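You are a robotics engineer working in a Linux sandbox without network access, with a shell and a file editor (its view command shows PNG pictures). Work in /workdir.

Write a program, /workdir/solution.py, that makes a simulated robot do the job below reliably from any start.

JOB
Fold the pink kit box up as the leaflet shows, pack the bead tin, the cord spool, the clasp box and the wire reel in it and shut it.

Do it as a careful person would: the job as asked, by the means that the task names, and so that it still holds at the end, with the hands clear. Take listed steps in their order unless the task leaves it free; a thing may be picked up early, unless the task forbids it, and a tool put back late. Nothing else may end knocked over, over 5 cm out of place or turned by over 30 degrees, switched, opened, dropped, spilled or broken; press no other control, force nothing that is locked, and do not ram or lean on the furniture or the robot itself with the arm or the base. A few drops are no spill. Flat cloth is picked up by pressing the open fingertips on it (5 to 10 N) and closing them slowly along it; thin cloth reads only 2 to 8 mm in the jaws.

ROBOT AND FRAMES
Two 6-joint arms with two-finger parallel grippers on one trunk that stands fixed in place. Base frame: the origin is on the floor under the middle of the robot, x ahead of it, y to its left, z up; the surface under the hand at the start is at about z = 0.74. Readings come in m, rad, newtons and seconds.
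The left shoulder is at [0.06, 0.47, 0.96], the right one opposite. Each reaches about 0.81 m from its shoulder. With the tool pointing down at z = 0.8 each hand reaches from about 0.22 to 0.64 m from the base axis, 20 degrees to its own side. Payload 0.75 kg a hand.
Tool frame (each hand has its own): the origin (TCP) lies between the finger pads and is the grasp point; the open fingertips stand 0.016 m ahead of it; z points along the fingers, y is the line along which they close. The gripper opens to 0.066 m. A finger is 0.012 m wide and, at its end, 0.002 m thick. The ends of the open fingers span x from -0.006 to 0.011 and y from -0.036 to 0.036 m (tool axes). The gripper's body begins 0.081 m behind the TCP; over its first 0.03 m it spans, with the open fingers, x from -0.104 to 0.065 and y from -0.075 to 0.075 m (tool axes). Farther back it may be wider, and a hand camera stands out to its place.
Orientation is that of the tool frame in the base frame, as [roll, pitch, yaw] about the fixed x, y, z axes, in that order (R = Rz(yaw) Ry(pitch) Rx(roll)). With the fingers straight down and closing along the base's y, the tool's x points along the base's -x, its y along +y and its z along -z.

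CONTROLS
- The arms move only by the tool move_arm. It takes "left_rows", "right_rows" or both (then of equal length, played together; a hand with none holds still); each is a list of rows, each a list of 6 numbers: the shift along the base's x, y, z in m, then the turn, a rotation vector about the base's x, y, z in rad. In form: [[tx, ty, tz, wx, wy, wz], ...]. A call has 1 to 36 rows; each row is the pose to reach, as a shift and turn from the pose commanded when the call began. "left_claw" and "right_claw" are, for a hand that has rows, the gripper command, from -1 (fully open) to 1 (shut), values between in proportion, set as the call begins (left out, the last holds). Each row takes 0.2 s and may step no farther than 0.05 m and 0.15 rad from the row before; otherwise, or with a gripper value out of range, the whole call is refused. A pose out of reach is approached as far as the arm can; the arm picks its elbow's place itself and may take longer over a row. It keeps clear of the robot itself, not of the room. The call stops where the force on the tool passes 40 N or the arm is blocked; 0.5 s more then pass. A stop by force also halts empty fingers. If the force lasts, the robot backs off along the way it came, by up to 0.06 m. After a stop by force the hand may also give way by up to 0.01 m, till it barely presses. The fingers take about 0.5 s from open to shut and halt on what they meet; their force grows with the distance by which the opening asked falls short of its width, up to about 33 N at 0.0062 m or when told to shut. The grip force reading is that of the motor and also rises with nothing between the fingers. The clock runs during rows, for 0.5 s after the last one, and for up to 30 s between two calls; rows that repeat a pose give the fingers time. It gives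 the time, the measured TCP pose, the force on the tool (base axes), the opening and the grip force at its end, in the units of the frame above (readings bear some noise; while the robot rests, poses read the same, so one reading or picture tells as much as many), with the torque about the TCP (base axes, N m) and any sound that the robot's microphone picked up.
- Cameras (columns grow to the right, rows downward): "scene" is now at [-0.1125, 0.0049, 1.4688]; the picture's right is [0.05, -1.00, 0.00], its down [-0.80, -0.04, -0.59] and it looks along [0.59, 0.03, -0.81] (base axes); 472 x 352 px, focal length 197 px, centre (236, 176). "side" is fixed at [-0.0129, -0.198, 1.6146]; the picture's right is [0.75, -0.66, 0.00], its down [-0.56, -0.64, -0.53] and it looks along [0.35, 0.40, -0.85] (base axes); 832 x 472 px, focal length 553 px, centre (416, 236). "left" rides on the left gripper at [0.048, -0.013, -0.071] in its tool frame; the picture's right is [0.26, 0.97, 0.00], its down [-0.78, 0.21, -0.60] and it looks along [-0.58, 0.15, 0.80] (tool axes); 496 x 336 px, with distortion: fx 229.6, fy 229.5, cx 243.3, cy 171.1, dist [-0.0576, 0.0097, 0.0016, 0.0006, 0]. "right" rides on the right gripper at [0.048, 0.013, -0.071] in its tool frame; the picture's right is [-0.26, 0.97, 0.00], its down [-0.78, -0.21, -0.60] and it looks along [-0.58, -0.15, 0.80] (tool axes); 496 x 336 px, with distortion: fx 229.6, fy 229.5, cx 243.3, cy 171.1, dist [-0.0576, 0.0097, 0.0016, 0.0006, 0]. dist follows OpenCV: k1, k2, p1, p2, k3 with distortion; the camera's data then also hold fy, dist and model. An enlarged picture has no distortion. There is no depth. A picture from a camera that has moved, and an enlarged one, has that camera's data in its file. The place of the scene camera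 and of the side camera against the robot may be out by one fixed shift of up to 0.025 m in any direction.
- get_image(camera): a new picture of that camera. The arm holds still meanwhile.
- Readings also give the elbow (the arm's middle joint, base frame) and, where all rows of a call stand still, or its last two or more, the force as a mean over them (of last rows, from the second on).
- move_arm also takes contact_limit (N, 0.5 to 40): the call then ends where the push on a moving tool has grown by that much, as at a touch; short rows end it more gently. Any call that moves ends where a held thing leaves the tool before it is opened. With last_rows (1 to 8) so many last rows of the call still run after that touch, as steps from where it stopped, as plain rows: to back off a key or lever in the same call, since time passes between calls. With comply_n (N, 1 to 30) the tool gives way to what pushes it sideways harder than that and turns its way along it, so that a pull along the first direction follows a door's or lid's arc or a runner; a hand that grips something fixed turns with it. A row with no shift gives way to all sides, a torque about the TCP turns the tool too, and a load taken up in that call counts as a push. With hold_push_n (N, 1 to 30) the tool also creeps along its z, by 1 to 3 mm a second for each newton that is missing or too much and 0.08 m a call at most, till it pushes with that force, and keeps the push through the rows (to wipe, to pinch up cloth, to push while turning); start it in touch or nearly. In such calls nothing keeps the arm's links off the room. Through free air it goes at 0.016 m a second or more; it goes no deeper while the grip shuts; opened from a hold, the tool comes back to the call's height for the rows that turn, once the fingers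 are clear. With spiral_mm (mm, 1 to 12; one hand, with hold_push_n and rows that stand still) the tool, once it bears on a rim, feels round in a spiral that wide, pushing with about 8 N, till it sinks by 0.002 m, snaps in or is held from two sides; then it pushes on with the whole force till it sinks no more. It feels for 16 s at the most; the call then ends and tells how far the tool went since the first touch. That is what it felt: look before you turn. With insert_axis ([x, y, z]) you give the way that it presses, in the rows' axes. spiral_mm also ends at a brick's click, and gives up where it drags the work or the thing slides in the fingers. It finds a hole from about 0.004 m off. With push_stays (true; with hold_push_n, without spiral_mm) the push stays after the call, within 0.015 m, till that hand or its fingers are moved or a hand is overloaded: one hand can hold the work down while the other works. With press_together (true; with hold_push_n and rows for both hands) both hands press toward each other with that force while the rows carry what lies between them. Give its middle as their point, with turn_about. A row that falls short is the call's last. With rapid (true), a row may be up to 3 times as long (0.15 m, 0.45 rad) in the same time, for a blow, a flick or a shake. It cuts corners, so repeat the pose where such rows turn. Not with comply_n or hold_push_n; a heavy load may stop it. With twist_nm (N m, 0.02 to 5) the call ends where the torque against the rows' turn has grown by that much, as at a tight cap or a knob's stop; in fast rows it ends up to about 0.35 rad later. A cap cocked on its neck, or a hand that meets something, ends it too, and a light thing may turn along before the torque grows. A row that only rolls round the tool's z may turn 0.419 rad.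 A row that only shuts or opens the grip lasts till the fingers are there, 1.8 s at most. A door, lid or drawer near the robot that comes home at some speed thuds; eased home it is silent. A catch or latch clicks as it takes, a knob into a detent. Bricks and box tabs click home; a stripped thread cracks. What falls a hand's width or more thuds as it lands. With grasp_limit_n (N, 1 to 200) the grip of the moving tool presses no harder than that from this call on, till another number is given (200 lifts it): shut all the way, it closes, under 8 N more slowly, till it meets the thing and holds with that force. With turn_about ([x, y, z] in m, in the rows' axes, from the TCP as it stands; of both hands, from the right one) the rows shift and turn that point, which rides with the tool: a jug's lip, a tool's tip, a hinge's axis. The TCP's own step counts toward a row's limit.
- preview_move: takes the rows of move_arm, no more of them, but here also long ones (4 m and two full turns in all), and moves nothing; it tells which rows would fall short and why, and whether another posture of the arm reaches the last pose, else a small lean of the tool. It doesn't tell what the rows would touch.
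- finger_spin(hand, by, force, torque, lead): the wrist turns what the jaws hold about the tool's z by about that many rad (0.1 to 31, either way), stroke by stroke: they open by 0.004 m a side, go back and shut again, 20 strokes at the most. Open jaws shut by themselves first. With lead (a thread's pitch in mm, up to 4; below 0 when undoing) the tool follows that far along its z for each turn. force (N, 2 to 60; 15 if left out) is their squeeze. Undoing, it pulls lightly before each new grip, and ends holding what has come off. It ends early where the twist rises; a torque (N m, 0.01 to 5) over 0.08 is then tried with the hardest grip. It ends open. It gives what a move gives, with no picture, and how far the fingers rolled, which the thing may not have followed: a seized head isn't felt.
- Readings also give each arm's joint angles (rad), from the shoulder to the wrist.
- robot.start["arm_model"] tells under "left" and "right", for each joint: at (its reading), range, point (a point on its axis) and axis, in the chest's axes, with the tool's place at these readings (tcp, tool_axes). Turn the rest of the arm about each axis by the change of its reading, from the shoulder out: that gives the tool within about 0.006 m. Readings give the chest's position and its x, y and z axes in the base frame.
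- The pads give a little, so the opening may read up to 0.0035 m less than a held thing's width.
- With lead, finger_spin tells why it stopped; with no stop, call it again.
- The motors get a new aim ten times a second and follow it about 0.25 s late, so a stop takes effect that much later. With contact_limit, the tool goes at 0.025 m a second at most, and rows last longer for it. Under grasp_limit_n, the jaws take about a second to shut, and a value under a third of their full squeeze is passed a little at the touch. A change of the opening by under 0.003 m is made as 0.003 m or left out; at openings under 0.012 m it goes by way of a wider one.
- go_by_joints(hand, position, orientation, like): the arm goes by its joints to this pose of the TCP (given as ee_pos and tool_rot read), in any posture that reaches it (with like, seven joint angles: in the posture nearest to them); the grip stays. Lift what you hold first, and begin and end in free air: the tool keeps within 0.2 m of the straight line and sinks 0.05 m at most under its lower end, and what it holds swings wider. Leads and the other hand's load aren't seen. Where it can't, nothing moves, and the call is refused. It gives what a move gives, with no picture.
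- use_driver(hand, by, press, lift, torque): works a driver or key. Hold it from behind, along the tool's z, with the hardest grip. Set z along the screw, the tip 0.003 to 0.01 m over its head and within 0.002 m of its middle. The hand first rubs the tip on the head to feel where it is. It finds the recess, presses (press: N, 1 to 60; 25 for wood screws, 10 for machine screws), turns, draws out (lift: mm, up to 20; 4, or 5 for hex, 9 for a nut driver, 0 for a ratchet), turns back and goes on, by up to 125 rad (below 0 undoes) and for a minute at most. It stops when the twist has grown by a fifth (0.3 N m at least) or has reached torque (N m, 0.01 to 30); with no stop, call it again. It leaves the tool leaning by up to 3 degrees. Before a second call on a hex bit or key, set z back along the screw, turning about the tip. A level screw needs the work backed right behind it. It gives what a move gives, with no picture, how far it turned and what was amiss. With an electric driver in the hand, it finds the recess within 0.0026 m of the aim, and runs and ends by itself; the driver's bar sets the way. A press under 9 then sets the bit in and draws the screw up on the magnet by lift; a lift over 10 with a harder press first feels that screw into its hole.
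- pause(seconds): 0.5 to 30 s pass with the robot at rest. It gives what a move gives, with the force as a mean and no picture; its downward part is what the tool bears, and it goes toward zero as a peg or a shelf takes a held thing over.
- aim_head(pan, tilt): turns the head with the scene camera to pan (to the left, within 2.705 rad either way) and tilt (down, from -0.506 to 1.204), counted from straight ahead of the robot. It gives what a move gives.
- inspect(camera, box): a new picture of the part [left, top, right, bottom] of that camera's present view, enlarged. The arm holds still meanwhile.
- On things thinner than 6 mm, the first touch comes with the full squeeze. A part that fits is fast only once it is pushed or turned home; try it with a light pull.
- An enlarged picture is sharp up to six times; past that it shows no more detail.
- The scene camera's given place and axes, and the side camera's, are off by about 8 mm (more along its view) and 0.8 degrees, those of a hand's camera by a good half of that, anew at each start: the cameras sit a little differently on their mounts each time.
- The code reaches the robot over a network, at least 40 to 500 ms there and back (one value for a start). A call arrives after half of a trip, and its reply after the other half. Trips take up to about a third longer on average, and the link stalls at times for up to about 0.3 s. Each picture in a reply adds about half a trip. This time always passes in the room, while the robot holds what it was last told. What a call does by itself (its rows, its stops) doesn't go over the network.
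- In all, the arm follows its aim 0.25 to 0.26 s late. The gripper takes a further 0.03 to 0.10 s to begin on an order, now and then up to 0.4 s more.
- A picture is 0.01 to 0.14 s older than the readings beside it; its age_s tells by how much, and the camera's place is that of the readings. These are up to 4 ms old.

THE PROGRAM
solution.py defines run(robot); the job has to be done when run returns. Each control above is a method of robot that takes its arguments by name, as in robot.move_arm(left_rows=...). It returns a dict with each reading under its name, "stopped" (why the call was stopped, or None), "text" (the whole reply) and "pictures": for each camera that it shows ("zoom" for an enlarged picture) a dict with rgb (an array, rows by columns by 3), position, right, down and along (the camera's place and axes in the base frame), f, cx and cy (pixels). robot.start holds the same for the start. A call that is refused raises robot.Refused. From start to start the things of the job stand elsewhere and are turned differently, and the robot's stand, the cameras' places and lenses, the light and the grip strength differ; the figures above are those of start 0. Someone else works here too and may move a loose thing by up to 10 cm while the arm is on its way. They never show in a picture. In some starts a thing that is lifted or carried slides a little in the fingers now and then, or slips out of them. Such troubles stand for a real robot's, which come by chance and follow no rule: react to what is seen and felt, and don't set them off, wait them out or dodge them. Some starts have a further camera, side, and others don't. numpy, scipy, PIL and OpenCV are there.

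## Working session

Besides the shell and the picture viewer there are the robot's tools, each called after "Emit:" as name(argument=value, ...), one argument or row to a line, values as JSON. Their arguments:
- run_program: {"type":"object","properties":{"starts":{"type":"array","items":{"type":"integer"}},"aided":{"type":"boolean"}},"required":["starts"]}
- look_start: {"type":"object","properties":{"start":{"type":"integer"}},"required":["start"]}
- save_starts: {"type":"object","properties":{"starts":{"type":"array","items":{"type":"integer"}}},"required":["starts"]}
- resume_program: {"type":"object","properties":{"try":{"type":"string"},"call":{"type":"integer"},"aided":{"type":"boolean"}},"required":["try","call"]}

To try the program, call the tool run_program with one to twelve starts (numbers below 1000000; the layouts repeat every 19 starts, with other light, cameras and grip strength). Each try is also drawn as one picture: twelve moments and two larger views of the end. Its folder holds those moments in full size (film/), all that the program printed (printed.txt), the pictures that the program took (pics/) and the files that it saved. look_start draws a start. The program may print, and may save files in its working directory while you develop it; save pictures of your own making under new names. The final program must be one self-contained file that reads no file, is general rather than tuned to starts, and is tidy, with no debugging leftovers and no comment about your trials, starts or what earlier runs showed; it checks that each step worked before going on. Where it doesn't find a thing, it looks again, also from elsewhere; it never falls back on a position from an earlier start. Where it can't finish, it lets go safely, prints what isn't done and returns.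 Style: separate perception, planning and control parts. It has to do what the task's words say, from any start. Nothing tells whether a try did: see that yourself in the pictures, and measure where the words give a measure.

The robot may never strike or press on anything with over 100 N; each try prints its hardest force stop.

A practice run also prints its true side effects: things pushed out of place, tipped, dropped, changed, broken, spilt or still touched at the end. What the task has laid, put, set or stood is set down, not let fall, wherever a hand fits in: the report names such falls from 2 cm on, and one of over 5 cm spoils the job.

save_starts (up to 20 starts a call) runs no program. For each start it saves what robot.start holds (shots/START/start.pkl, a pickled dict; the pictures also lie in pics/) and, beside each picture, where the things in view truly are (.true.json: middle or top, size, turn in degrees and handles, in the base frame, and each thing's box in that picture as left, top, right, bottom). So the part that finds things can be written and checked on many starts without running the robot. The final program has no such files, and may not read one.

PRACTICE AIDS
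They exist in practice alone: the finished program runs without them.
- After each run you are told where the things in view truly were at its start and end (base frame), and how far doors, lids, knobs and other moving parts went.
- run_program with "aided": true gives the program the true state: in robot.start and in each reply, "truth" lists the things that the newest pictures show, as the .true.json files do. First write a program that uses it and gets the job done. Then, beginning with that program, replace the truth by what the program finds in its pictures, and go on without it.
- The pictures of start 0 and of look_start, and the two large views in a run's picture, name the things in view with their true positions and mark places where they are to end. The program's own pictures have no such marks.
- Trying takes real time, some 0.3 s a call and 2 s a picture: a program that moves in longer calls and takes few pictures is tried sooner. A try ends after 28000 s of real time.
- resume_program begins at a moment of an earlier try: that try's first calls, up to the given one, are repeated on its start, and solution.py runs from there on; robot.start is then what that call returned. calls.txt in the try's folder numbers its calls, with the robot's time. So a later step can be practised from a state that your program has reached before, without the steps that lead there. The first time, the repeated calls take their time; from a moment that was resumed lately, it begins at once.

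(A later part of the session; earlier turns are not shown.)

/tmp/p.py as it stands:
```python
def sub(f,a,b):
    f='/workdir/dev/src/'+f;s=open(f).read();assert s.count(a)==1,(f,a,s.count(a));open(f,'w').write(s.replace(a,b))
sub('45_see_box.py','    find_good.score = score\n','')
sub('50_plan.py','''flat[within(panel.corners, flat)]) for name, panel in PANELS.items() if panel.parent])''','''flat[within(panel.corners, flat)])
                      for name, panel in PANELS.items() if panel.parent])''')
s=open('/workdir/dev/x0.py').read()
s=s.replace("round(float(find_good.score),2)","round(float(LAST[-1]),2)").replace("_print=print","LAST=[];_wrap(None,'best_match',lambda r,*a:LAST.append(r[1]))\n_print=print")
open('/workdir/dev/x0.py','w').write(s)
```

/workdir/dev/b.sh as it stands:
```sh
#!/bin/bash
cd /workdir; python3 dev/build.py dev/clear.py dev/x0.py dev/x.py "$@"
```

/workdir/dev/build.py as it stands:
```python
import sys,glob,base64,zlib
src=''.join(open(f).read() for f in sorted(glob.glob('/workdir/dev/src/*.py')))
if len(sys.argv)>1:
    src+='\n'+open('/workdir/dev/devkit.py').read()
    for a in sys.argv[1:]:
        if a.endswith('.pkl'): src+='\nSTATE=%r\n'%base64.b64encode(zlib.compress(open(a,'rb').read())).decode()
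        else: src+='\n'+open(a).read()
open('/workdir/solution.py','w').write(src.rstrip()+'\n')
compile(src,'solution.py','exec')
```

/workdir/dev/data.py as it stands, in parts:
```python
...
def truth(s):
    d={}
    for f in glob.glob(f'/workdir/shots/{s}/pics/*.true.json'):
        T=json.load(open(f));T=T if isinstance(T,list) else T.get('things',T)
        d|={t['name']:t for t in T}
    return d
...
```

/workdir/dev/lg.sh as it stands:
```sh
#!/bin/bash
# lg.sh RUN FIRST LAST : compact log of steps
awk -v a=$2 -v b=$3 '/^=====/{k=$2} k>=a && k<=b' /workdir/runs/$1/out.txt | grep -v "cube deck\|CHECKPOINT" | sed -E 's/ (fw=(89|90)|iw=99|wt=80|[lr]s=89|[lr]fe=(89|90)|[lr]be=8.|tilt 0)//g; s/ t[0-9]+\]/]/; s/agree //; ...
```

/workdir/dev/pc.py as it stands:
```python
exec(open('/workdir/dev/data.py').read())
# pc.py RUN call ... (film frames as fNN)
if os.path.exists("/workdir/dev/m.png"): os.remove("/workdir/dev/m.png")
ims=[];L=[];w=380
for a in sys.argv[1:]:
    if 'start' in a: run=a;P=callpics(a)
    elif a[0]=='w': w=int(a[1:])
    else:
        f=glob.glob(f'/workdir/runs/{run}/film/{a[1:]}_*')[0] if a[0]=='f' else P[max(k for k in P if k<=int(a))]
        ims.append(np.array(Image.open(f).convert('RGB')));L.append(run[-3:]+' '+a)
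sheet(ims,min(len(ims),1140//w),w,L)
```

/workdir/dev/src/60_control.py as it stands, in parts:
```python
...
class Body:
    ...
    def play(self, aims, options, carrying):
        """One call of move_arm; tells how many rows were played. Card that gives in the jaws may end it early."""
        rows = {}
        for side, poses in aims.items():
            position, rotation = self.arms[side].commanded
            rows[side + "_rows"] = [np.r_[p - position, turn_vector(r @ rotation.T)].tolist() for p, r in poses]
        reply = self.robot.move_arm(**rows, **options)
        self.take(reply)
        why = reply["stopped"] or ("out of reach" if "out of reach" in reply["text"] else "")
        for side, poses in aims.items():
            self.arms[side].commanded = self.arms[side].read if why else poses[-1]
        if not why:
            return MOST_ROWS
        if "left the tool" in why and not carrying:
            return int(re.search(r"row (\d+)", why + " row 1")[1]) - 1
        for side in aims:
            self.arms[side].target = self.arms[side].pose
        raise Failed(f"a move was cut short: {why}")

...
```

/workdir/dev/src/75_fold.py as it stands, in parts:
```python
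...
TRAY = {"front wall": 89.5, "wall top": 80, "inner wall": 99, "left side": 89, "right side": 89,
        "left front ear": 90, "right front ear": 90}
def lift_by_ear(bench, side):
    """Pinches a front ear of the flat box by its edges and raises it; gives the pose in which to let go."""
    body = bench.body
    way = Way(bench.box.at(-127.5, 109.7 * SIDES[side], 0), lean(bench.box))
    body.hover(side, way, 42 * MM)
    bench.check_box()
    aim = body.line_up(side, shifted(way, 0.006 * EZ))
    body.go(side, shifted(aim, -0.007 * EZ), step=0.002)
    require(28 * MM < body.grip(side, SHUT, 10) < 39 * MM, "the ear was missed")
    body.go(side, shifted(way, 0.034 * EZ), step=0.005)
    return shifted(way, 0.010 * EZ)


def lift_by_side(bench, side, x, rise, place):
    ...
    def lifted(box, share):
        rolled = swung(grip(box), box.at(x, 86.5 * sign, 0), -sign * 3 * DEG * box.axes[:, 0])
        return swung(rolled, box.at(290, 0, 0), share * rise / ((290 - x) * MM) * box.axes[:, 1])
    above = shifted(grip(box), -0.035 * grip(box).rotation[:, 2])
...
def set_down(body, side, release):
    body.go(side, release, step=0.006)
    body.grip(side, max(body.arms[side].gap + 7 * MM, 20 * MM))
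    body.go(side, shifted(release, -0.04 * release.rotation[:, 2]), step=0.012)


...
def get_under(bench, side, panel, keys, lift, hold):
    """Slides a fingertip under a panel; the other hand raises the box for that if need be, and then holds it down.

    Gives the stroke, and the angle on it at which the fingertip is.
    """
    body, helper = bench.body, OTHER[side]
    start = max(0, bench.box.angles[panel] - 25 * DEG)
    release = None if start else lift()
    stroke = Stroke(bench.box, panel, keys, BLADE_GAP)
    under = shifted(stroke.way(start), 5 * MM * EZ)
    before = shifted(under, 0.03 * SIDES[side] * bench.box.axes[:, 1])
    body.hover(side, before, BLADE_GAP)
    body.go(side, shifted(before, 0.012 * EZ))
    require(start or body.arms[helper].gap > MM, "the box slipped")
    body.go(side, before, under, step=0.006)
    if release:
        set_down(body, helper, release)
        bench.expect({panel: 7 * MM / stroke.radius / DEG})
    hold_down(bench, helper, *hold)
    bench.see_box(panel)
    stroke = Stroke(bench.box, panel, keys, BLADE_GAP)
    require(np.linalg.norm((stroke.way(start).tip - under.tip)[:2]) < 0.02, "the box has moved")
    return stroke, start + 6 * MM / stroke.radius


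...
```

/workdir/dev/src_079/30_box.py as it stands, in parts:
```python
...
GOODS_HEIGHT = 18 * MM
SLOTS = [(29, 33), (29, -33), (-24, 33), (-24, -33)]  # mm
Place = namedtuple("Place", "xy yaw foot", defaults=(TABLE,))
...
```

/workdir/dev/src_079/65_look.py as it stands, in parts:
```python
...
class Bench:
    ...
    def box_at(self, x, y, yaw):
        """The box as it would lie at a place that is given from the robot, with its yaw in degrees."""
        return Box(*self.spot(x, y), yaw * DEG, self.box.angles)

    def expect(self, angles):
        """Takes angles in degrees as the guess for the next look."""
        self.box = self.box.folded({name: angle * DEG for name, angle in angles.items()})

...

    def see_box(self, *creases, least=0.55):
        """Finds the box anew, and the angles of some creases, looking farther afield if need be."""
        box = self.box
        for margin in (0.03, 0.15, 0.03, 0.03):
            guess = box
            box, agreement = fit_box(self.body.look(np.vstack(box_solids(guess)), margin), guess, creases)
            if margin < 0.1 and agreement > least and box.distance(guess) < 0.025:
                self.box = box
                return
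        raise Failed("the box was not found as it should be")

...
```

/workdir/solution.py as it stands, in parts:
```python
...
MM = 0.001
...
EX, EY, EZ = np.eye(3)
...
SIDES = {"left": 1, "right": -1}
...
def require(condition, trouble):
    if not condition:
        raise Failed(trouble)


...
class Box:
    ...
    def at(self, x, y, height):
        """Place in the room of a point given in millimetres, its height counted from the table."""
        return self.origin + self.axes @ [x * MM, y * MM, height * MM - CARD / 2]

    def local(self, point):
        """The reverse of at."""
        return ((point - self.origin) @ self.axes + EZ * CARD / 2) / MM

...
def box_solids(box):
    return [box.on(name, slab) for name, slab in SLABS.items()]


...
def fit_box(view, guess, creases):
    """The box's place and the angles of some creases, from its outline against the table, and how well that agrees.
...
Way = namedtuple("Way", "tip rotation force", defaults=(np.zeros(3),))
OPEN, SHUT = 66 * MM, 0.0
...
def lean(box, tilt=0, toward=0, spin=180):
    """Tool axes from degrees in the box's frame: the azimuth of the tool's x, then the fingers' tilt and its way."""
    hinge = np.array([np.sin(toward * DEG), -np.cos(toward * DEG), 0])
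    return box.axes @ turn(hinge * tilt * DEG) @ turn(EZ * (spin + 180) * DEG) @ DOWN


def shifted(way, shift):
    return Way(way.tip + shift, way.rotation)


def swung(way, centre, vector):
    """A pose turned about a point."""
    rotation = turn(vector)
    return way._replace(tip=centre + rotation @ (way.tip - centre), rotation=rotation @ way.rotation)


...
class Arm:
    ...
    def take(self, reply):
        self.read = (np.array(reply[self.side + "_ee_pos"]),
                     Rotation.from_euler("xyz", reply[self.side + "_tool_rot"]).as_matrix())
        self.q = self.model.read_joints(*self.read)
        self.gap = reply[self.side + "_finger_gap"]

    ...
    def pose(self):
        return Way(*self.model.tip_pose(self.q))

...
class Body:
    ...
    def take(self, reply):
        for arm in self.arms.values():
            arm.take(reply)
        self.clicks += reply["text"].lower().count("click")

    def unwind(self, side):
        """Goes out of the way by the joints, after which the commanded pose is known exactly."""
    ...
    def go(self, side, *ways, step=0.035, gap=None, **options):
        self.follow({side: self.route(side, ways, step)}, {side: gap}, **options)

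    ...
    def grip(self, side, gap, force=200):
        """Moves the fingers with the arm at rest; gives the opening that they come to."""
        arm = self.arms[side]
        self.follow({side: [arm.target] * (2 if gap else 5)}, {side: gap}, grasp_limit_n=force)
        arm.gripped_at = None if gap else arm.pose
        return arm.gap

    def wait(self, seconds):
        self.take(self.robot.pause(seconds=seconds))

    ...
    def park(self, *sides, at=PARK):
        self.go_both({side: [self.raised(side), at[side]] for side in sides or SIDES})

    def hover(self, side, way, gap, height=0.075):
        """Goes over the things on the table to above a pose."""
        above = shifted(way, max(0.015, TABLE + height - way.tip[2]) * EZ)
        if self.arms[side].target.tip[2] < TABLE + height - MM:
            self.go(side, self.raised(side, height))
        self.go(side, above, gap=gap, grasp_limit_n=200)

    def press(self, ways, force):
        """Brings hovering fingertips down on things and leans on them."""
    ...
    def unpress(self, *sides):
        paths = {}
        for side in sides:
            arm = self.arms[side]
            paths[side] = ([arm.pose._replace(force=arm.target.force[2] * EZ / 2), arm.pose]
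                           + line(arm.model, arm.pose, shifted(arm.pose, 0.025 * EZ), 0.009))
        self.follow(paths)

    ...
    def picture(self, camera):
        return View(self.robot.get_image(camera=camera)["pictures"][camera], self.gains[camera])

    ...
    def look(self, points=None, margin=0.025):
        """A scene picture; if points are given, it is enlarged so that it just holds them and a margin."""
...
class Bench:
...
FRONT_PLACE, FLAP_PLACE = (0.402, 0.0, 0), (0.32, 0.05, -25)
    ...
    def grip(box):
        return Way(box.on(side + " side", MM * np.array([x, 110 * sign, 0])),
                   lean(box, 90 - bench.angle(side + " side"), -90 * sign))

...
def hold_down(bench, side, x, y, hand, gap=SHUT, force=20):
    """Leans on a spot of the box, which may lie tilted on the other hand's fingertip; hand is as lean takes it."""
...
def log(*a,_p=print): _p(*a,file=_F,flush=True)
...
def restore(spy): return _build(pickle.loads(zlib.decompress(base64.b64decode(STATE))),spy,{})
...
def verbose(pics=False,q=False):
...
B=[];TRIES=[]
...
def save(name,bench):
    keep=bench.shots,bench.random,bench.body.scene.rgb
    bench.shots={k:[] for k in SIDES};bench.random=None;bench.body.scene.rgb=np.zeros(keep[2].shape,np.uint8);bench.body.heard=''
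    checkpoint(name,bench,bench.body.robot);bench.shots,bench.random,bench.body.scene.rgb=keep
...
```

Emit:
run_program(
  starts=[212],
  aided=true,
)

```text
start 212: the program ran to its end; ended at 428 s after 235 calls; force stops 3, the hardest at 75 N; side effects: kit board was pushed out of place; picture: runs/081_start212/film.png
truly, at the start (base frame, m): pink kit box middle [0.369, 0.144, 0.741], turned -68.0 degrees; bead tin middle [0.417, -0.166, 0.759], turned -80.0 degrees; pink kit box inside top [0.37, 0.145, 0.743], turned -68.0 degrees; cord spool middle [0.403, -0.087, 0.759], turned -80.0 degrees; clasp box middle [0.324, -0.1, 0.759], turned -80.0 degrees; wire reel middle [0.338, -0.179, 0.758], turned -80.0 degrees; pink kit box front wall middle [0.28, 0.109, 0.741], turned to -0.0 degrees (shut 90.0, open 0.0); pink kit box wall top middle [0.255, 0.099, 0.741], turned to -0.0 degrees (shut 90.0, open 0.0); pink kit box inner wall middle [0.23, 0.09, 0.741], turned to 0.0 degrees (shut 90.0, open 0.0); pink kit box right front ear middle [0.319, 0.006, 0.741], turned to -0.0 degrees (shut 90.0, open 0.0); pink kit box right side middle [0.409, 0.042, 0.741], turned to 0.0 degrees (shut 90.0, open 0.0); pink kit box left front ear middle [0.238, 0.211, 0.741], turned to -0.0 degrees (shut 90.0, open 0.0); pink kit box left side middle [0.328, 0.247, 0.741], turned to 0.0 degrees (shut 90.0, open 0.0); pink kit box back wall middle [0.457, 0.18, 0.741], turned to -0.0 degrees (shut 90.0, open 0.0); pink kit box right back ear middle [0.497, 0.077, 0.741], turned to 0.0 degrees (shut 90.0, open 0.0); pink kit box left back ear middle [0.416, 0.282, 0.741], turned to 0.0 degrees (shut 90.0, open 0.0)
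truly, at the end (base frame, m): pink kit box middle [0.327, -0.197, 0.757], turned -123.0 degrees; bead tin middle [0.441, -0.407, 0.759], turned -80.0 degrees; pink kit box inside top [0.329, -0.198, 0.758], turned -123.0 degrees; cord spool middle [0.429, -0.328, 0.759], turned -80.0 degrees; clasp box middle [0.349, -0.342, 0.759], turned -80.0 degrees; wire reel middle [0.363, -0.421, 0.758], turned -80.0 degrees; pink kit box left front ear middle [0.305, -0.053, 0.743], turned to 2.0 degrees (shut 90.0, open 0.0); pink kit box left side middle [0.387, -0.105, 0.75], turned to 1.4 degrees (shut 90.0, open 0.0); pink kit box left back ear middle [0.466, -0.156, 0.758], turned to 0.3 degrees (shut 90.0, open 0.0); pink kit box front wall middle [0.247, -0.146, 0.75], turned to 1.0 degrees (shut 90.0, open 0.0); pink kit box wall top middle [0.225, -0.132, 0.748], turned to 1.1 degrees (shut 90.0, open 0.0); pink kit box inner wall middle [0.202, -0.117, 0.747], turned to 1.2 degrees (shut 90.0, open 0.0); pink kit box right back ear middle [0.347, -0.34, 0.773], turned to 0.9 degrees (shut 90.0, open 0.0); pink kit box right side middle [0.268, -0.289, 0.766], turned to 3.5 degrees (shut 90.0, open 0.0); pink kit box back wall middle [0.407, -0.248, 0.764], turned to -0.7 degrees (shut 90.0, open 0.0); pink kit box right lid wing middle [0.432, -0.382, 0.775], turned to 0.3 degrees (shut 90.0, open 0.0)
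truly, parts that move: pink kit box front wall turns from 90 (shut) to 0 (open) degrees: -0 at the start, -5.9 to 1.3 on the way, 1 at the end; pink kit box wall top turns from 90 (shut) to 0 (open) degrees: -0 at the start, -1.6 to 4.3 on the way, 1.1 at the end; pink kit box inner wall turns from 90 (shut) to 0 (open) degrees: 0 at the start, 0 to 5.4 on the way, 1.2 at the end; pink kit box right front ear turns from 90 (shut) to 0 (open) degrees: -0 at the start, -0.9 to 1 on the way, -0.9 at the end; pink kit box right side turns from 90 (shut) to 0 (open) degrees: 0 at the start, 0 to 17 on the way, 3.5 at the end; pink kit box left front ear turns from 90 (shut) to 0 (open) degrees: -0 at the start, -0.1 to 2.4 on the way, 2 at the end; pink kit box left side turns from 90 (shut) to 0 (open) degrees: 0 at the start, -2.1 to 10.1 on the way, 1.4 at the end; pink kit box back wall turns from 90 (shut) to 0 (open) degrees: -0 at the start, -1.6 to 2.4 on the way, -0.7 at the end
Trouble trying to fold the right side up: the box has moved
Trouble trying to fold the right side up: the box was not found as it should be
Trouble trying to fold the right side up: the box was not found as it should be
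Trouble trying to fold the right side up: the box was not found as it should be
Trouble trying to fold the right side up: the box was not found as it should be
Trouble trying to fold the right side up: the box was not found as it should be
Trouble trying to fold the right side up: the box was not found as it should be
Trouble trying to fold the right side up: the box was not found as it should be
NOT DONE fold the right side up
EXC
```

```bash
cd /workdir; dev/lg.sh 081_start212 6 12 150 | grep -v "^box.*rs:" | head -24; sed -n '1,400p' runs/081_start212/calls.txt | awk '$1>=138 && $1<=175' | tr '\n' ';' | sed 's/ s / /g; s/move_arm/m/g'
```

```text
===== 6 measure the right arm [104]
blank 408.0 -1.8 1.0 [125] spot [25.4 -2.8]
cal right 12 13 [ 0.2 0.4 -0.4 0.9 -0.3 0.5 -0.4 -0.4 0.3 0.9 0.4 0.5 -0.6 -0.1 0.1 0.4 -1.6 0.8 0. -0.4 0.5 0.5 -0.5 -0. 0.6 1. 0.2 -0.8 0.2 0.3]
===== 7 fold the right side up [125]
box 409 -2 1.0 0.83 err [ 1. -0.4] 0.0 [127] 
grip left 32.0 [133]
 >> 137 stopped in row 6 (left hand): the held thing left the tool; the commanded pose is now the measured one
box 403 7 -7.4 0.74 err [ 2.4 -0.5] -0.2 [144] bw=-1 lbe=1 ls=1 rbe=1 rs=4 tilt 1
box 403 7 -7.4 0.71 err [ 2.4 -0.7] -0.0 [145] bw=-1 lbe=1 ls=1 rbe=1 rs=4 tilt 1
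box 404 7 -7.4 0.75 err [ 3. -0.7] -0.0 [146] bw=-1 lbe=1 ls=1 rbe=1 rs=4 tilt 1
press left z5.3
PRINT Trouble trying to fold the right side up: the box has moved [151]
 >> 153 stopped in row 6 (right hand): the force on the tool passed its limit at 40 N (the readings are from after the stop); the commanded pose is no
 >> 154 stopped (right hand): the force on the tool passed its limit at 41 N (the readings are from after the stop); the commanded pose is now the mea
PRINT Trouble trying to fold the right side up: the box was not found as it should be [161]
 >> 165 right hand out of reach, approached as far as the arm can: row 6 (row 6: joint 2 at its end (1 is at the shoulder); short by 0.043 m and 0.122
 >> 165 stopped in row 6 (right hand): the force on the tool passed its limit at 75 N (the readings are from after the stop); the commanded pose is no
box 932 6 0.6 0.00 err [555.4 373.6] 49.9 [169] bw=-1 rbe=1 rs=2 tilt 58
box 1126 6 -57.3 0.10 err [749.7 373.6] -8.1 [170] bw=-1 rbe=1 rs=2 tilt 58
box 1128 57 -56.2 0.10 err [752.3 424.6] -7.1 [171] bw=-1 rbe=1 rs=2 tilt 58
box 1129 99 -56.6 0.08 err [753.5 466.3] -7.5 [172] bw=-1 rbe=1 rs=2 tilt 58
PRINT Trouble trying to fold the right side up: the box was not found as it should be [172]
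PRINT Trouble trying to fold the right side up: the box was not found as it should be [182]
box 367 -207 -32.1 0.67 err [6.7 0.1] 1.5 [190] fw=1 iw=1 lfe=2 ls=1 rs=4 wt=1 tilt 6
138 289.2 m;139 290.9 m;140 292.3 m;141 294.0 m;142 295.1 m;143 296.9 m;144 297.3 inspect;145 297.8 inspect;146 298.4 inspect;147 300.2 m;148 301.7 m;149 303.1 m;150 304.2 m;151 304.5 inspect;152 306.8 m;153 308.9 m;154 310.5 go_by_joints;155 313.1 m;156 316.3 m;157 318.0 go_by_joints;158 318.4 inspect;159 319.0 inspect;160 319.6 inspect;161 320.2 inspect;162 321.8 m;163 323.6 m;164 325.2 go_by_joints;165 327.3 m;166 331.2 m;167 332.8 go_by_joints;168 336.3 m;169 336.6 inspect;170 337.4 inspect;171 338.1 inspect;172 338.6 inspect;173 340.8 m;174 343.6 m;175 345.3 go_by_joints;
```

```bash
cd /workdir; python3 dev/pc.py 081_start212 144 158 169 w380; grep -n "rs:" runs/081_start212/out.txt | head -6 | cut -c1-150; dev/lg.sh 079_start16 7 7 130 | head -8
```

```text
50:box 402 6 -7.7 agree 0.83 rs:10 err [ 0.7 -0.4] -0.0 [151 t304] fw=1 lbe=1 lfe=1 ls=1 rbe=1 rs=9 tilt 0
54:box 406 -98 -22.1 agree 0.29 rs:7 err [29.  -4.2] 3.9 [158 t318] bw=-2 fw=-5 iw=2 ls=1 rbe=1 rfe=1 rs=17 wt=1 tilt 15
55:box 404 -98 -22.1 agree 0.27 rs:7 err [27.4 -4.2] 3.9 [159 t318] bw=-2 fw=-5 iw=2 ls=1 rbe=1 rfe=1 rs=17 wt=1 tilt 15
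56:box 404 -97 -22.1 agree 0.30 rs:7 err [27.8 -3.8] 3.9 [160 t318] bw=-2 fw=-5 iw=2 ls=1 rbe=1 rfe=1 rs=17 wt=1 tilt 15
57:box 404 -97 -22.1 agree 0.30 rs:7 err [27.8 -3.8] 3.9 [161 t318] bw=-2 fw=-5 iw=2 ls=1 rbe=1 rfe=1 rs=17 wt=1 tilt 15
66:box 128 223 62.7 agree 0.30 rs:104 err [-245.5  585.6] 109.4 [179 t350] bw=-1 rbe=1 rs=3 tilt 58
===== 7 fold the right side up [123]
box 416 -8 0.1 0.81 err [ 1. -0.6] -0.0 [125] 
grip left 34.9 [133]
 >> 134 stopped in row 6 (left hand): the held thing left the tool; the commanded pose is now the measured one
PRINT Trouble trying to fold the right side up: the box slipped [137]
box 414 -10 -0.9 0.81 rs:2 err [0.9 0.4] -0.0 [144] 
box 414 -10 -0.9 0.81 err [ 1.2 -0.2] -0.2 [146] 
grip left 34.6 [150]
```

View /workdir/dev/m.png

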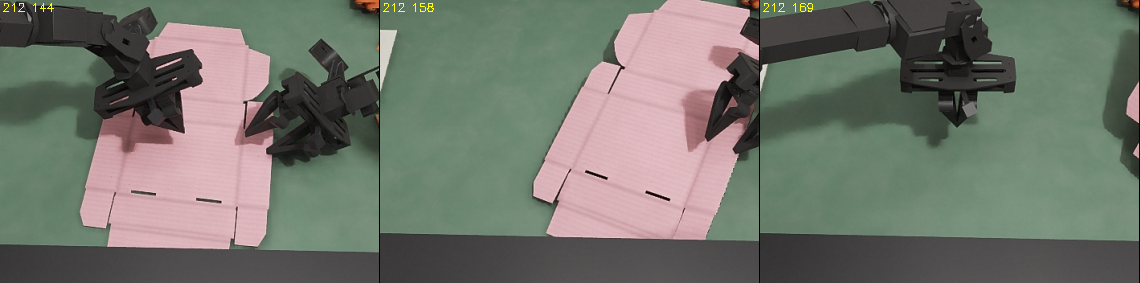

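```bash
cd /workdir; for d in runs/07[59]_* runs/081_*; do echo -n "${d#runs/} "; awk '/^=====/{k=$2} k==7&&/^grip/{printf "%s ", $3} /left the tool/{printf "SLIP(step %s call %s) ", k, $2} END{print ""}' $d/out.txt; done
cat > dev/x.py <<'E'
def main(robot):
    bench=restore(robot);B.append(bench);body=bench.body
    body.take(robot.start)
    for s in SIDES: log(s,bench.box.local(body.arms[s].pose.tip),body.arms[s].gap)
    body.look(np.vstack(box_solids(bench.box)))
    for k,v in robot.truth.items(): log(k,v.get('centre'),v.get('tilt'),v.get('now'))
    body.look([bench.box.at(-127,110,30)],0.04)
    body.picture('right')
E
dev/b.sh runs/081_start212/ck_7.pkl; python3 -m py_compile solution.py && echo ok
```

```text
075_start0 34.0 
075_start11 33.9 
075_start14 0.0 33.9 
075_start15 33.6 
075_start18 34.4 
075_start4 33.8 
079_start10 33.0 SLIP(step 12 call 320) 
079_start108 34.4 
079_start12 34.0 
079_start120 34.5 
079_start128 34.8 
079_start16 34.9 SLIP(step 7 call 134) 34.6 
079_start17 33.9 
079_start2 33.3 
079_start5 34.8 
079_start9 33.5 
081_start212 32.0 SLIP(step 7 call 137) 
ok
```

Emit:
resume_program(
  try="081_start212",
  call=136,
  aided=true,
)

```text
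start 212: the program ran to its end; ended at 287 s after 3 calls; force stops 0; side effects: kit board was pushed out of place; kit box right side is still touched; kit box left front ear is still touched; picture: runs/082_start212/film.png
truly, at the start (base frame, m): pink kit box middle [0.369, 0.144, 0.741], turned -68.0 degrees; bead tin middle [0.417, -0.166, 0.759], turned -80.0 degrees; pink kit box inside top [0.37, 0.145, 0.743], turned -68.0 degrees; cord spool middle [0.403, -0.087, 0.759], turned -80.0 degrees; clasp box middle [0.324, -0.1, 0.759], turned -80.0 degrees; wire reel middle [0.338, -0.179, 0.758], turned -80.0 degrees; pink kit box front wall middle [0.28, 0.109, 0.741], turned to -0.0 degrees (shut 90.0, open 0.0); pink kit box wall top middle [0.255, 0.099, 0.741], turned to -0.0 degrees (shut 90.0, open 0.0); pink kit box inner wall middle [0.23, 0.09, 0.741], turned to 0.0 degrees (shut 90.0, open 0.0); pink kit box right front ear middle [0.319, 0.006, 0.741], turned to -0.0 degrees (shut 90.0, open 0.0); pink kit box right side middle [0.409, 0.042, 0.741], turned to 0.0 degrees (shut 90.0, open 0.0); pink kit box left front ear middle [0.238, 0.211, 0.741], turned to -0.0 degrees (shut 90.0, open 0.0); pink kit box left side middle [0.328, 0.247, 0.741], turned to 0.0 degrees (shut 90.0, open 0.0); pink kit box back wall middle [0.457, 0.18, 0.741], turned to -0.0 degrees (shut 90.0, open 0.0); pink kit box right back ear middle [0.497, 0.077, 0.741], turned to 0.0 degrees (shut 90.0, open 0.0); pink kit box left back ear middle [0.416, 0.282, 0.741], turned to 0.0 degrees (shut 90.0, open 0.0)
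truly, at the end (base frame, m): pink kit box middle [0.361, -0.009, 0.759], turned -96.0 degrees; bead tin middle [0.441, -0.407, 0.759], turned -80.0 degrees; pink kit box inside top [0.362, -0.009, 0.76], turned -96.0 degrees; cord spool middle [0.427, -0.328, 0.759], turned -80.0 degrees; clasp box middle [0.349, -0.342, 0.759], turned -80.0 degrees; wire reel middle [0.363, -0.421, 0.758], turned -80.0 degrees; pink kit box left front ear middle [0.276, 0.111, 0.771], turned to 2.7 degrees (shut 90.0, open 0.0); pink kit box right side middle [0.349, -0.118, 0.755], turned to -0.0 degrees (shut 90.0, open 0.0); pink kit box right back ear middle [0.442, -0.128, 0.747], turned to 0.1 degrees (shut 90.0, open 0.0); pink kit box wall top middle [0.24, 0.004, 0.77], turned to -0.1 degrees (shut 90.0, open 0.0); pink kit box inner wall middle [0.213, 0.007, 0.772], turned to 0.1 degrees (shut 90.0, open 0.0); pink kit box front wall middle [0.266, 0.001, 0.767], turned to 0.0 degrees (shut 90.0, open 0.0); pink kit box left side middle [0.373, 0.101, 0.761], turned to -2.3 degrees (shut 90.0, open 0.0); pink kit box right front ear middle [0.252, -0.108, 0.764], turned to 0.0 degrees (shut 90.0, open 0.0); pink kit box back wall middle [0.455, -0.019, 0.751], turned to 1.5 degrees (shut 90.0, open 0.0); pink kit box right lid wing middle [0.536, -0.128, 0.744], turned to 0.0 degrees (shut 90.0, open 0.0)
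truly, parts that move: pink kit box front wall turns from 90 (shut) to 0 (open) degrees: -0 at the start, -0 to -0 on the way, 0 at the end; pink kit box wall top turns from 90 (shut) to 0 (open) degrees: -0 at the start, -0.1 to -0 on the way, -0.1 at the end; pink kit box inner wall turns from 90 (shut) to 0 (open) degrees: 0 at the start, 0 to 0.1 on the way, 0.1 at the end; pink kit box right front ear turns from 90 (shut) to 0 (open) degrees: -0 at the start, -0 to -0 on the way, 0 at the end; pink kit box right side turns from 90 (shut) to 0 (open) degrees: 0 at the start, 0 to 0 on the way, -0 at the end; pink kit box left front ear turns from 90 (shut) to 0 (open) degrees: -0 at the start, -0 to 2.7 on the way, 2.7 at the end; pink kit box left side turns from 90 (shut) to 0 (open) degrees: 0 at the start, -2.3 to 0.1 on the way, -2.3 at the end; pink kit box back wall turns from 90 (shut) to 0 (open) degrees: -0 at the start, -0 to 1.5 on the way, 1.5 at the end
```

```bash
cd /workdir; cat dev/sub.py - > /tmp/p.py <<'E'
sub('65_look.py','''    def see_box(self, *creases, least=0.55):
        """Finds the box anew, and the angles of some creases, looking farther afield if need be."""
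        box = self.box
        for margin in (0.03, 0.15, 0.03, 0.03):
            guess = box
            box, agreement = fit_box(self.body.look(np.vstack(box_solids(guess)), margin), guess, creases)
''','''    def see_box(self, *creases, least=0.55, pitch=0):
        """Finds the box anew, and the angles of some creases, looking farther afield if need be.

        A box whose front is raised by pitch looks like a level one does to a camera that is swung back by as much.
        """
        box = self.box
        for margin in (0.03, 0.15, 0.03, 0.03):
            guess, view = box, self.body.look(np.vstack(box_solids(box)), margin)
            view.position, view.axes, _ = swung(Way(view.position, view.axes), box.at(FAR_END, 0, 0),
                                                -pitch * box.axes[:, 1])
            box, agreement = fit_box(view, guess, creases)
''')
sub('30_box.py','SLOTS = [','FAR_END = 290  # mm\nSLOTS = [')
sub('75_fold.py','box.at(290, 0, 0), share * rise / ((290 - x) * MM)','box.at(FAR_END, 0, 0), share * rise / ((FAR_END - x) * MM)')
sub('75_fold.py','''    """Pinches a front ear of the flat box by its edges and raises it; gives the pose in which to let go."""
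    body = bench.body
    way = Way(bench.box.at(-127.5, 109.7''','''    """Raises the flat box by the edges of a front ear, about which it may turn; gives the pose in which to let go."""
    body, x, rise = bench.body, -127.5, 40
    way = Way(bench.box.at(x, 109.7''')
sub('75_fold.py','''    body.go(side, shifted(way, 0.034 * EZ), step=0.005)
''','''    body.go(side, shifted(way, rise * MM * EZ), step=0.005, carrying=True)
    bench.see_box(pitch=rise / (FAR_END - x))
''')
sub('75_fold.py','''    if release:
        set_down(''','''    if release:
        require(body.arms[helper].gap > MM, "the box slipped")
        set_down(''')
E
python3 /tmp/p.py
cat > dev/x.py <<'E'
def main(robot):
    bench=restore(robot);B.append(bench);body=bench.body
    for s in SIDES: body.unwind(s)
    bench.expect(TRAY);bench.box=bench.box_at(*FRONT_PLACE)
    bench.expect({'left back ear':88,'right back ear':88})
    bench.see_box()
    save('rolled',bench)
    for x,y,f in ((-66.5,-30,6),(-66.5,-30,14),(-66.5,-30,24)):
        way=Way(bench.box.at(x,y,51),lean(bench.box,spin=180))
        body.hover('right',way,SHUT)
        body.press({'right':way},f)
        body.wait(2)
        bench.see_box()
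        body.unpress('right')
        body.wait(2)
        bench.see_box()
    body.park('right');bench.see_box()
E
dev/b.sh runs/081_start212/ck_7.pkl; python3 -m py_compile solution.py && echo ok
```

```text
ok
```

Emit:
resume_program(
  try="080_start212",
  call=337,
  aided=true,
)

```text
start 212: the program ran to its end; ended at 777 s after 35 calls; force stops 0; side effects: kit board was pushed out of place; picture: runs/083_start212/film.png
truly, at the start (base frame, m): pink kit box middle [0.369, 0.144, 0.741], turned -68.0 degrees; bead tin middle [0.417, -0.166, 0.759], turned -80.0 degrees; pink kit box inside top [0.37, 0.145, 0.743], turned -68.0 degrees; cord spool middle [0.403, -0.087, 0.759], turned -80.0 degrees; clasp box middle [0.324, -0.1, 0.759], turned -80.0 degrees; wire reel middle [0.338, -0.179, 0.758], turned -80.0 degrees; pink kit box front wall middle [0.28, 0.109, 0.741], turned to -0.0 degrees (shut 90.0, open 0.0); pink kit box wall top middle [0.255, 0.099, 0.741], turned to -0.0 degrees (shut 90.0, open 0.0); pink kit box inner wall middle [0.23, 0.09, 0.741], turned to 0.0 degrees (shut 90.0, open 0.0); pink kit box right front ear middle [0.319, 0.006, 0.741], turned to -0.0 degrees (shut 90.0, open 0.0); pink kit box right side middle [0.409, 0.042, 0.741], turned to 0.0 degrees (shut 90.0, open 0.0); pink kit box left front ear middle [0.238, 0.211, 0.741], turned to -0.0 degrees (shut 90.0, open 0.0); pink kit box left side middle [0.328, 0.247, 0.741], turned to 0.0 degrees (shut 90.0, open 0.0); pink kit box back wall middle [0.457, 0.18, 0.741], turned to -0.0 degrees (shut 90.0, open 0.0); pink kit box right back ear middle [0.497, 0.077, 0.741], turned to 0.0 degrees (shut 90.0, open 0.0); pink kit box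 left back ear middle [0.416, 0.282, 0.741], turned to 0.0 degrees (shut 90.0, open 0.0)
truly, at the end (base frame, m): pink kit box middle [0.395, 0.012, 0.742], turned -91.0 degrees; bead tin middle [0.44, -0.409, 0.759], turned -80.0 degrees; pink kit box inside top [0.397, 0.012, 0.743], turned -91.0 degrees; cord spool middle [0.426, -0.33, 0.759], turned -80.0 degrees; clasp box middle [0.347, -0.344, 0.759], turned -80.0 degrees; wire reel middle [0.361, -0.423, 0.758], turned -80.0 degrees; goods board middle [0.394, -0.377, 0.745], turned -80.0 degrees; pink kit box right front ear middle [0.326, -0.045, 0.765], turned to 89.6 degrees (shut 90.0, open 0.0); pink kit box right side middle [0.394, -0.075, 0.765], turned to 89.6 degrees (shut 90.0, open 0.0); pink kit box wall top middle [0.326, 0.013, 0.79], turned to 71.6 degrees (shut 90.0, open 0.0); kit box leaflet middle [0.528, 0.558, 0.873], turned -89.0 degrees; pink kit box front wall middle [0.323, 0.013, 0.765], turned to 89.2 degrees (shut 90.0, open 0.0); pink kit box inner wall middle [0.332, 0.013, 0.768], turned to 101.8 degrees (shut 90.0, open 0.0); pink kit box right back ear middle [0.463, -0.049, 0.765], turned to 88.5 degrees (shut 90.0, open 0.0); pink kit box left front ear middle [0.327, 0.07, 0.765], turned to 89.6 degrees (shut 90.0, open 0.0); pink kit box left side middle [0.396, 0.099, 0.765], turned to 89.3 degrees (shut 90.0, open 0.0)
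truly, parts that move: pink kit box front wall turns from 90 (shut) to 0 (open) degrees: -0 at the start, -0 to 90.7 on the way, 89.2 at the end; pink kit box wall top turns from 90 (shut) to 0 (open) degrees: -0 at the start, -0.1 to 98.4 on the way, 71.6 at the end; pink kit box inner wall turns from 90 (shut) to 0 (open) degrees: 0 at the start, 0 to 106.4 on the way, 101.8 at the end; pink kit box right front ear turns from 90 (shut) to 0 (open) degrees: -0 at the start, -40.9 to 156.4 on the way, 89.6 at the end; pink kit box right side turns from 90 (shut) to 0 (open) degrees: 0 at the start, 0 to 149.7 on the way, 89.6 at the end; pink kit box left front ear turns from 90 (shut) to 0 (open) degrees: -0 at the start, -34.8 to 155.7 on the way, 89.6 at the end; pink kit box left side turns from 90 (shut) to 0 (open) degrees: 0 at the start, -0.3 to 148.3 on the way, 89.3 at the end; pink kit box back wall turns from 90 (shut) to 0 (open) degrees: -0 at the start, -0.6 to 1.5 on the way, 0 at the end
```

```bash
cd /workdir; grep -v "cube deck" runs/083_start212/out.txt | sed -E 's/ [lr]([bf]e|s)=[0-9]+//g; s/ tilt 0//; s/err \[[^]]*\] [-0-9.]+//; s/ +/ /g' | cut -c1-120; python3 dev/pc.py 083_start212 340 400 w560
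```

```text
box 431 4 -1.0 agree 0.91 [128 t726]
CHECKPOINT rolled call 128
press right z54.4
box 432 4 -0.9 agree 0.90 [135 t738] fw=90 iw=105 wt=71
box 431 4 -0.9 agree 0.90 [138 t744] fw=89 iw=105 wt=70
press right z54.7
box 432 4 -0.9 agree 0.90 [145 t753] fw=89 iw=104 wt=71
box 432 4 -0.9 agree 0.90 [148 t758] fw=89 iw=104 wt=71
press right z54.6
box 432 4 -0.9 agree 0.91 [155 t768] fw=89 iw=102 wt=72
box 432 4 -0.9 agree 0.90 [158 t773] fw=89 iw=102 wt=72
box 432 4 -1.1 agree 0.91 [160 t777] fw=89 iw=102 wt=72
```

View /workdir/dev/m.png

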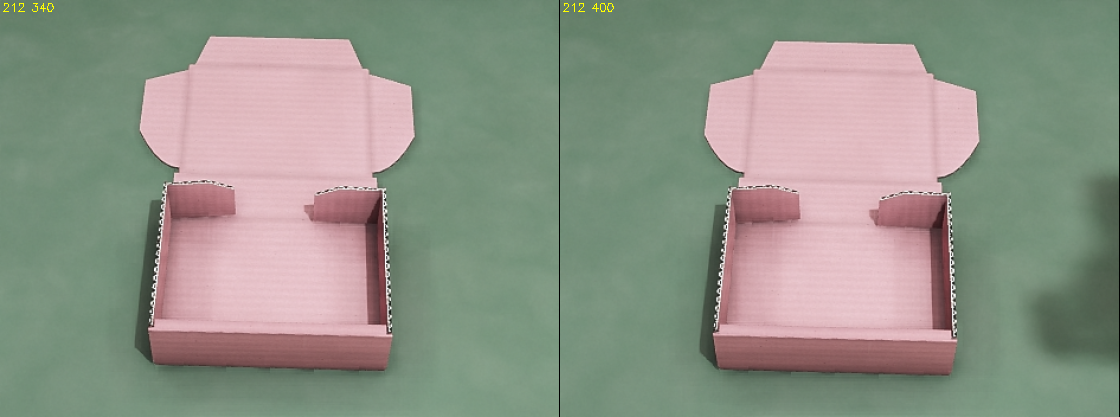

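```bash
cd /workdir; cat > dev/x.py <<'E'
def main(robot):
    bench=restore(robot);B.append(bench);body=bench.body
    for s in SIDES: body.unwind(s)
    bench.expect(TRAY);bench.box=bench.box_at(*FRONT_PLACE)
    bench.expect({'left back ear':88,'right back ear':88})
    bench.see_box()
    hold_down(bench, "left", 14, 12, (30, -130), SHUT, 24)
    bench.see_box();box=bench.box
    def W(z,t=0,x=-67.5): return Way(box.at(x,-30,z),lean(box,t,0,270))
    body.hover('right',W(20),24*MM)
    verbose(True)
    body.go('right',W(20),step=0.01)
    body.grip('right',SHUT);log('grip force',robot.last['right_grip_force'])
    body.grip('right',17*MM)
    body.go('right',W(8,0,-66),step=0.003)
    body.grip('right',SHUT)
    body.go('right',W(9,3),W(9,6),W(9,9),W(9,9))
    body.go('right',W(9,6),W(9,3),W(9,0))
    body.go('right',W(8,-4),W(8,-4))
    body.go('right',W(8,-8),W(8,-8))
    body.go('right',W(8,-4),W(8,0))
    body.grip('right',24*MM)
E
dev/b.sh runs/081_start212/ck_7.pkl; python3 -m py_compile solution.py && echo ok
```

```text
ok
```

Emit:
resume_program(
  try="080_start212",
  call=337,
  aided=true,
)

```text
start 212: the program ran to its end; ended at 747 s after 15 calls; force stops 0; side effects: kit board was pushed out of place; kit box is still touched; kit box front is still touched; kit box inner is still touched; picture: runs/084_start212/film.png
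truly, at the start (base frame, m): pink kit box middle [0.369, 0.144, 0.741], turned -68.0 degrees; bead tin middle [0.417, -0.166, 0.759], turned -80.0 degrees; pink kit box inside top [0.37, 0.145, 0.743], turned -68.0 degrees; cord spool middle [0.403, -0.087, 0.759], turned -80.0 degrees; clasp box middle [0.324, -0.1, 0.759], turned -80.0 degrees; wire reel middle [0.338, -0.179, 0.758], turned -80.0 degrees; pink kit box front wall middle [0.28, 0.109, 0.741], turned to -0.0 degrees (shut 90.0, open 0.0); pink kit box wall top middle [0.255, 0.099, 0.741], turned to -0.0 degrees (shut 90.0, open 0.0); pink kit box inner wall middle [0.23, 0.09, 0.741], turned to 0.0 degrees (shut 90.0, open 0.0); pink kit box right front ear middle [0.319, 0.006, 0.741], turned to -0.0 degrees (shut 90.0, open 0.0); pink kit box right side middle [0.409, 0.042, 0.741], turned to 0.0 degrees (shut 90.0, open 0.0); pink kit box left front ear middle [0.238, 0.211, 0.741], turned to -0.0 degrees (shut 90.0, open 0.0); pink kit box left side middle [0.328, 0.247, 0.741], turned to 0.0 degrees (shut 90.0, open 0.0); pink kit box back wall middle [0.457, 0.18, 0.741], turned to -0.0 degrees (shut 90.0, open 0.0); pink kit box right back ear middle [0.497, 0.077, 0.741], turned to 0.0 degrees (shut 90.0, open 0.0); pink kit box left back ear middle [0.416, 0.282, 0.741], turned to 0.0 degrees (shut 90.0, open 0.0)
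truly, at the end (base frame, m): pink kit box middle [0.396, 0.011, 0.741], turned -91.0 degrees; bead tin middle [0.44, -0.409, 0.759], turned -80.0 degrees; pink kit box inside top [0.397, 0.011, 0.743], turned -91.0 degrees; cord spool middle [0.426, -0.33, 0.759], turned -80.0 degrees; clasp box middle [0.347, -0.344, 0.759], turned -80.0 degrees; wire reel middle [0.361, -0.423, 0.758], turned -80.0 degrees; pink kit box inner wall middle [0.331, 0.011, 0.768], turned to 109.3 degrees (shut 90.0, open 0.0); pink kit box front wall middle [0.324, 0.011, 0.765], turned to 89.9 degrees (shut 90.0, open 0.0); pink kit box wall top middle [0.327, 0.011, 0.79], turned to 70.8 degrees (shut 90.0, open 0.0); pink kit box left back ear middle [0.467, 0.071, 0.765], turned to 84.0 degrees (shut 90.0, open 0.0); pink kit box left side middle [0.397, 0.098, 0.765], turned to 89.2 degrees (shut 90.0, open 0.0); pink kit box back wall middle [0.491, 0.01, 0.742], turned to 0.0 degrees (shut 90.0, open 0.0); pink kit box right back ear middle [0.464, -0.05, 0.765], turned to 88.5 degrees (shut 90.0, open 0.0); pink kit box right side middle [0.395, -0.076, 0.765], turned to 89.6 degrees (shut 90.0, open 0.0); pink kit box lid middle [0.581, 0.009, 0.742], turned to -0.0 degrees (shut 90.0, open 0.0); pink kit box left lid wing middle [0.585, 0.109, 0.742], turned to 0.3 degrees (shut 90.0, open 0.0)
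truly, parts that move: pink kit box front wall turns from 90 (shut) to 0 (open) degrees: -0 at the start, -0 to 89.9 on the way, 89.9 at the end; pink kit box wall top turns from 90 (shut) to 0 (open) degrees: -0 at the start, -0 to 70.8 on the way, 70.8 at the end; pink kit box inner wall turns from 90 (shut) to 0 (open) degrees: 0 at the start, 0 to 109.4 on the way, 109.3 at the end; pink kit box right front ear turns from 90 (shut) to 0 (open) degrees: -0 at the start, -0 to -0 on the way, -0 at the end; pink kit box right side turns from 90 (shut) to 0 (open) degrees: 0 at the start, 0 to 89.7 on the way, 89.6 at the end; pink kit box left front ear turns from 90 (shut) to 0 (open) degrees: -0 at the start, -0 to -0 on the way, -0 at the end; pink kit box left side turns from 90 (shut) to 0 (open) degrees: 0 at the start, 0 to 89.4 on the way, 89.2 at the end; pink kit box back wall turns from 90 (shut) to 0 (open) degrees: -0 at the start, -0 to -0 on the way, 0 at the end
EXC
```

```bash
cd /workdir; grep -v "cube deck" runs/084_start212/out.txt | sed -E 's/ [lr]([bf]e|s)=[0-9]+//g; s/ tilt 0//; s/ +/ /g' | cut -c1-130 | grep -E "^ \.|Error"; sed -i "s/;log('grip force',robot.last\['right_grip_force'\])//" dev/x.py; dev/b.sh runs/081_start212/ck_7.pkl; python3 -m py_compile solution.py && echo ok
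```

```text
 . 137 run r [-67.5 -30.8 20. ] e[ 0. -0.8 -0. ] g24 F[2. 0. 2.] [138 t744] fw=90 iw=106 wt=70
 . 139 grip r [-69.9 -31. 19.4] e[-2.4 -1. -0.6] g8 F[-0. -1. 7.] [140 t746] fw=90 iw=109 wt=71
KeyError: 'right_grip_force'
ok
```

Emit:
resume_program(
  try="080_start212",
  call=337,
  aided=true,
)

```text
start 212: the program ran to its end; ended at 765 s after 33 calls; force stops 0; side effects: kit board was pushed out of place; kit box is still touched; picture: runs/085_start212/film.png
truly, at the start (base frame, m): pink kit box middle [0.369, 0.144, 0.741], turned -68.0 degrees; bead tin middle [0.417, -0.166, 0.759], turned -80.0 degrees; pink kit box inside top [0.37, 0.145, 0.743], turned -68.0 degrees; cord spool middle [0.403, -0.087, 0.759], turned -80.0 degrees; clasp box middle [0.324, -0.1, 0.759], turned -80.0 degrees; wire reel middle [0.338, -0.179, 0.758], turned -80.0 degrees; pink kit box front wall middle [0.28, 0.109, 0.741], turned to -0.0 degrees (shut 90.0, open 0.0); pink kit box wall top middle [0.255, 0.099, 0.741], turned to -0.0 degrees (shut 90.0, open 0.0); pink kit box inner wall middle [0.23, 0.09, 0.741], turned to 0.0 degrees (shut 90.0, open 0.0); pink kit box right front ear middle [0.319, 0.006, 0.741], turned to -0.0 degrees (shut 90.0, open 0.0); pink kit box right side middle [0.409, 0.042, 0.741], turned to 0.0 degrees (shut 90.0, open 0.0); pink kit box left front ear middle [0.238, 0.211, 0.741], turned to -0.0 degrees (shut 90.0, open 0.0); pink kit box left side middle [0.328, 0.247, 0.741], turned to 0.0 degrees (shut 90.0, open 0.0); pink kit box back wall middle [0.457, 0.18, 0.741], turned to -0.0 degrees (shut 90.0, open 0.0); pink kit box right back ear middle [0.497, 0.077, 0.741], turned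 to 0.0 degrees (shut 90.0, open 0.0); pink kit box left back ear middle [0.416, 0.282, 0.741], turned to 0.0 degrees (shut 90.0, open 0.0)
truly, at the end (base frame, m): pink kit box middle [0.397, 0.011, 0.741], turned -90.0 degrees; bead tin middle [0.44, -0.409, 0.759], turned -80.0 degrees; pink kit box inside top [0.399, 0.011, 0.743], turned -90.0 degrees; cord spool middle [0.426, -0.33, 0.759], turned -80.0 degrees; clasp box middle [0.347, -0.344, 0.759], turned -80.0 degrees; wire reel middle [0.361, -0.423, 0.758], turned -80.0 degrees; pink kit box front wall middle [0.325, 0.011, 0.765], turned to 89.5 degrees (shut 90.0, open 0.0); pink kit box inner wall middle [0.332, 0.011, 0.767], turned to 99.8 degrees (shut 90.0, open 0.0); pink kit box wall top middle [0.328, 0.011, 0.789], turned to 79.2 degrees (shut 90.0, open 0.0); pink kit box left back ear middle [0.468, 0.071, 0.765], turned to 83.9 degrees (shut 90.0, open 0.0); pink kit box left side middle [0.397, 0.098, 0.765], turned to 89.2 degrees (shut 90.0, open 0.0); pink kit box back wall middle [0.492, 0.01, 0.742], turned to 0.0 degrees (shut 90.0, open 0.0); pink kit box right back ear middle [0.466, -0.05, 0.765], turned to 88.5 degrees (shut 90.0, open 0.0); pink kit box right side middle [0.396, -0.076, 0.765], turned to 89.6 degrees (shut 90.0, open 0.0); pink kit box lid middle [0.582, 0.01, 0.742], turned to -0.0 degrees (shut 90.0, open 0.0); pink kit box left lid wing middle [0.585, 0.11, 0.742], turned to 0.3 degrees (shut 90.0, open 0.0)
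truly, parts that move: pink kit box front wall turns from 90 (shut) to 0 (open) degrees: -0 at the start, -0 to 90.5 on the way, 89.5 at the end; pink kit box wall top turns from 90 (shut) to 0 (open) degrees: -0 at the start, -0 to 79.4 on the way, 79.2 at the end; pink kit box inner wall turns from 90 (shut) to 0 (open) degrees: 0 at the start, 0 to 109.8 on the way, 99.8 at the end; pink kit box right front ear turns from 90 (shut) to 0 (open) degrees: -0 at the start, -0 to -0 on the way, -0 at the end; pink kit box right side turns from 90 (shut) to 0 (open) degrees: 0 at the start, 0 to 89.7 on the way, 89.6 at the end; pink kit box left front ear turns from 90 (shut) to 0 (open) degrees: -0 at the start, -0 to -0 on the way, -0 at the end; pink kit box left side turns from 90 (shut) to 0 (open) degrees: 0 at the start, 0 to 89.4 on the way, 89.2 at the end; pink kit box back wall turns from 90 (shut) to 0 (open) degrees: -0 at the start, -0 to -0 on the way, 0 at the end
```

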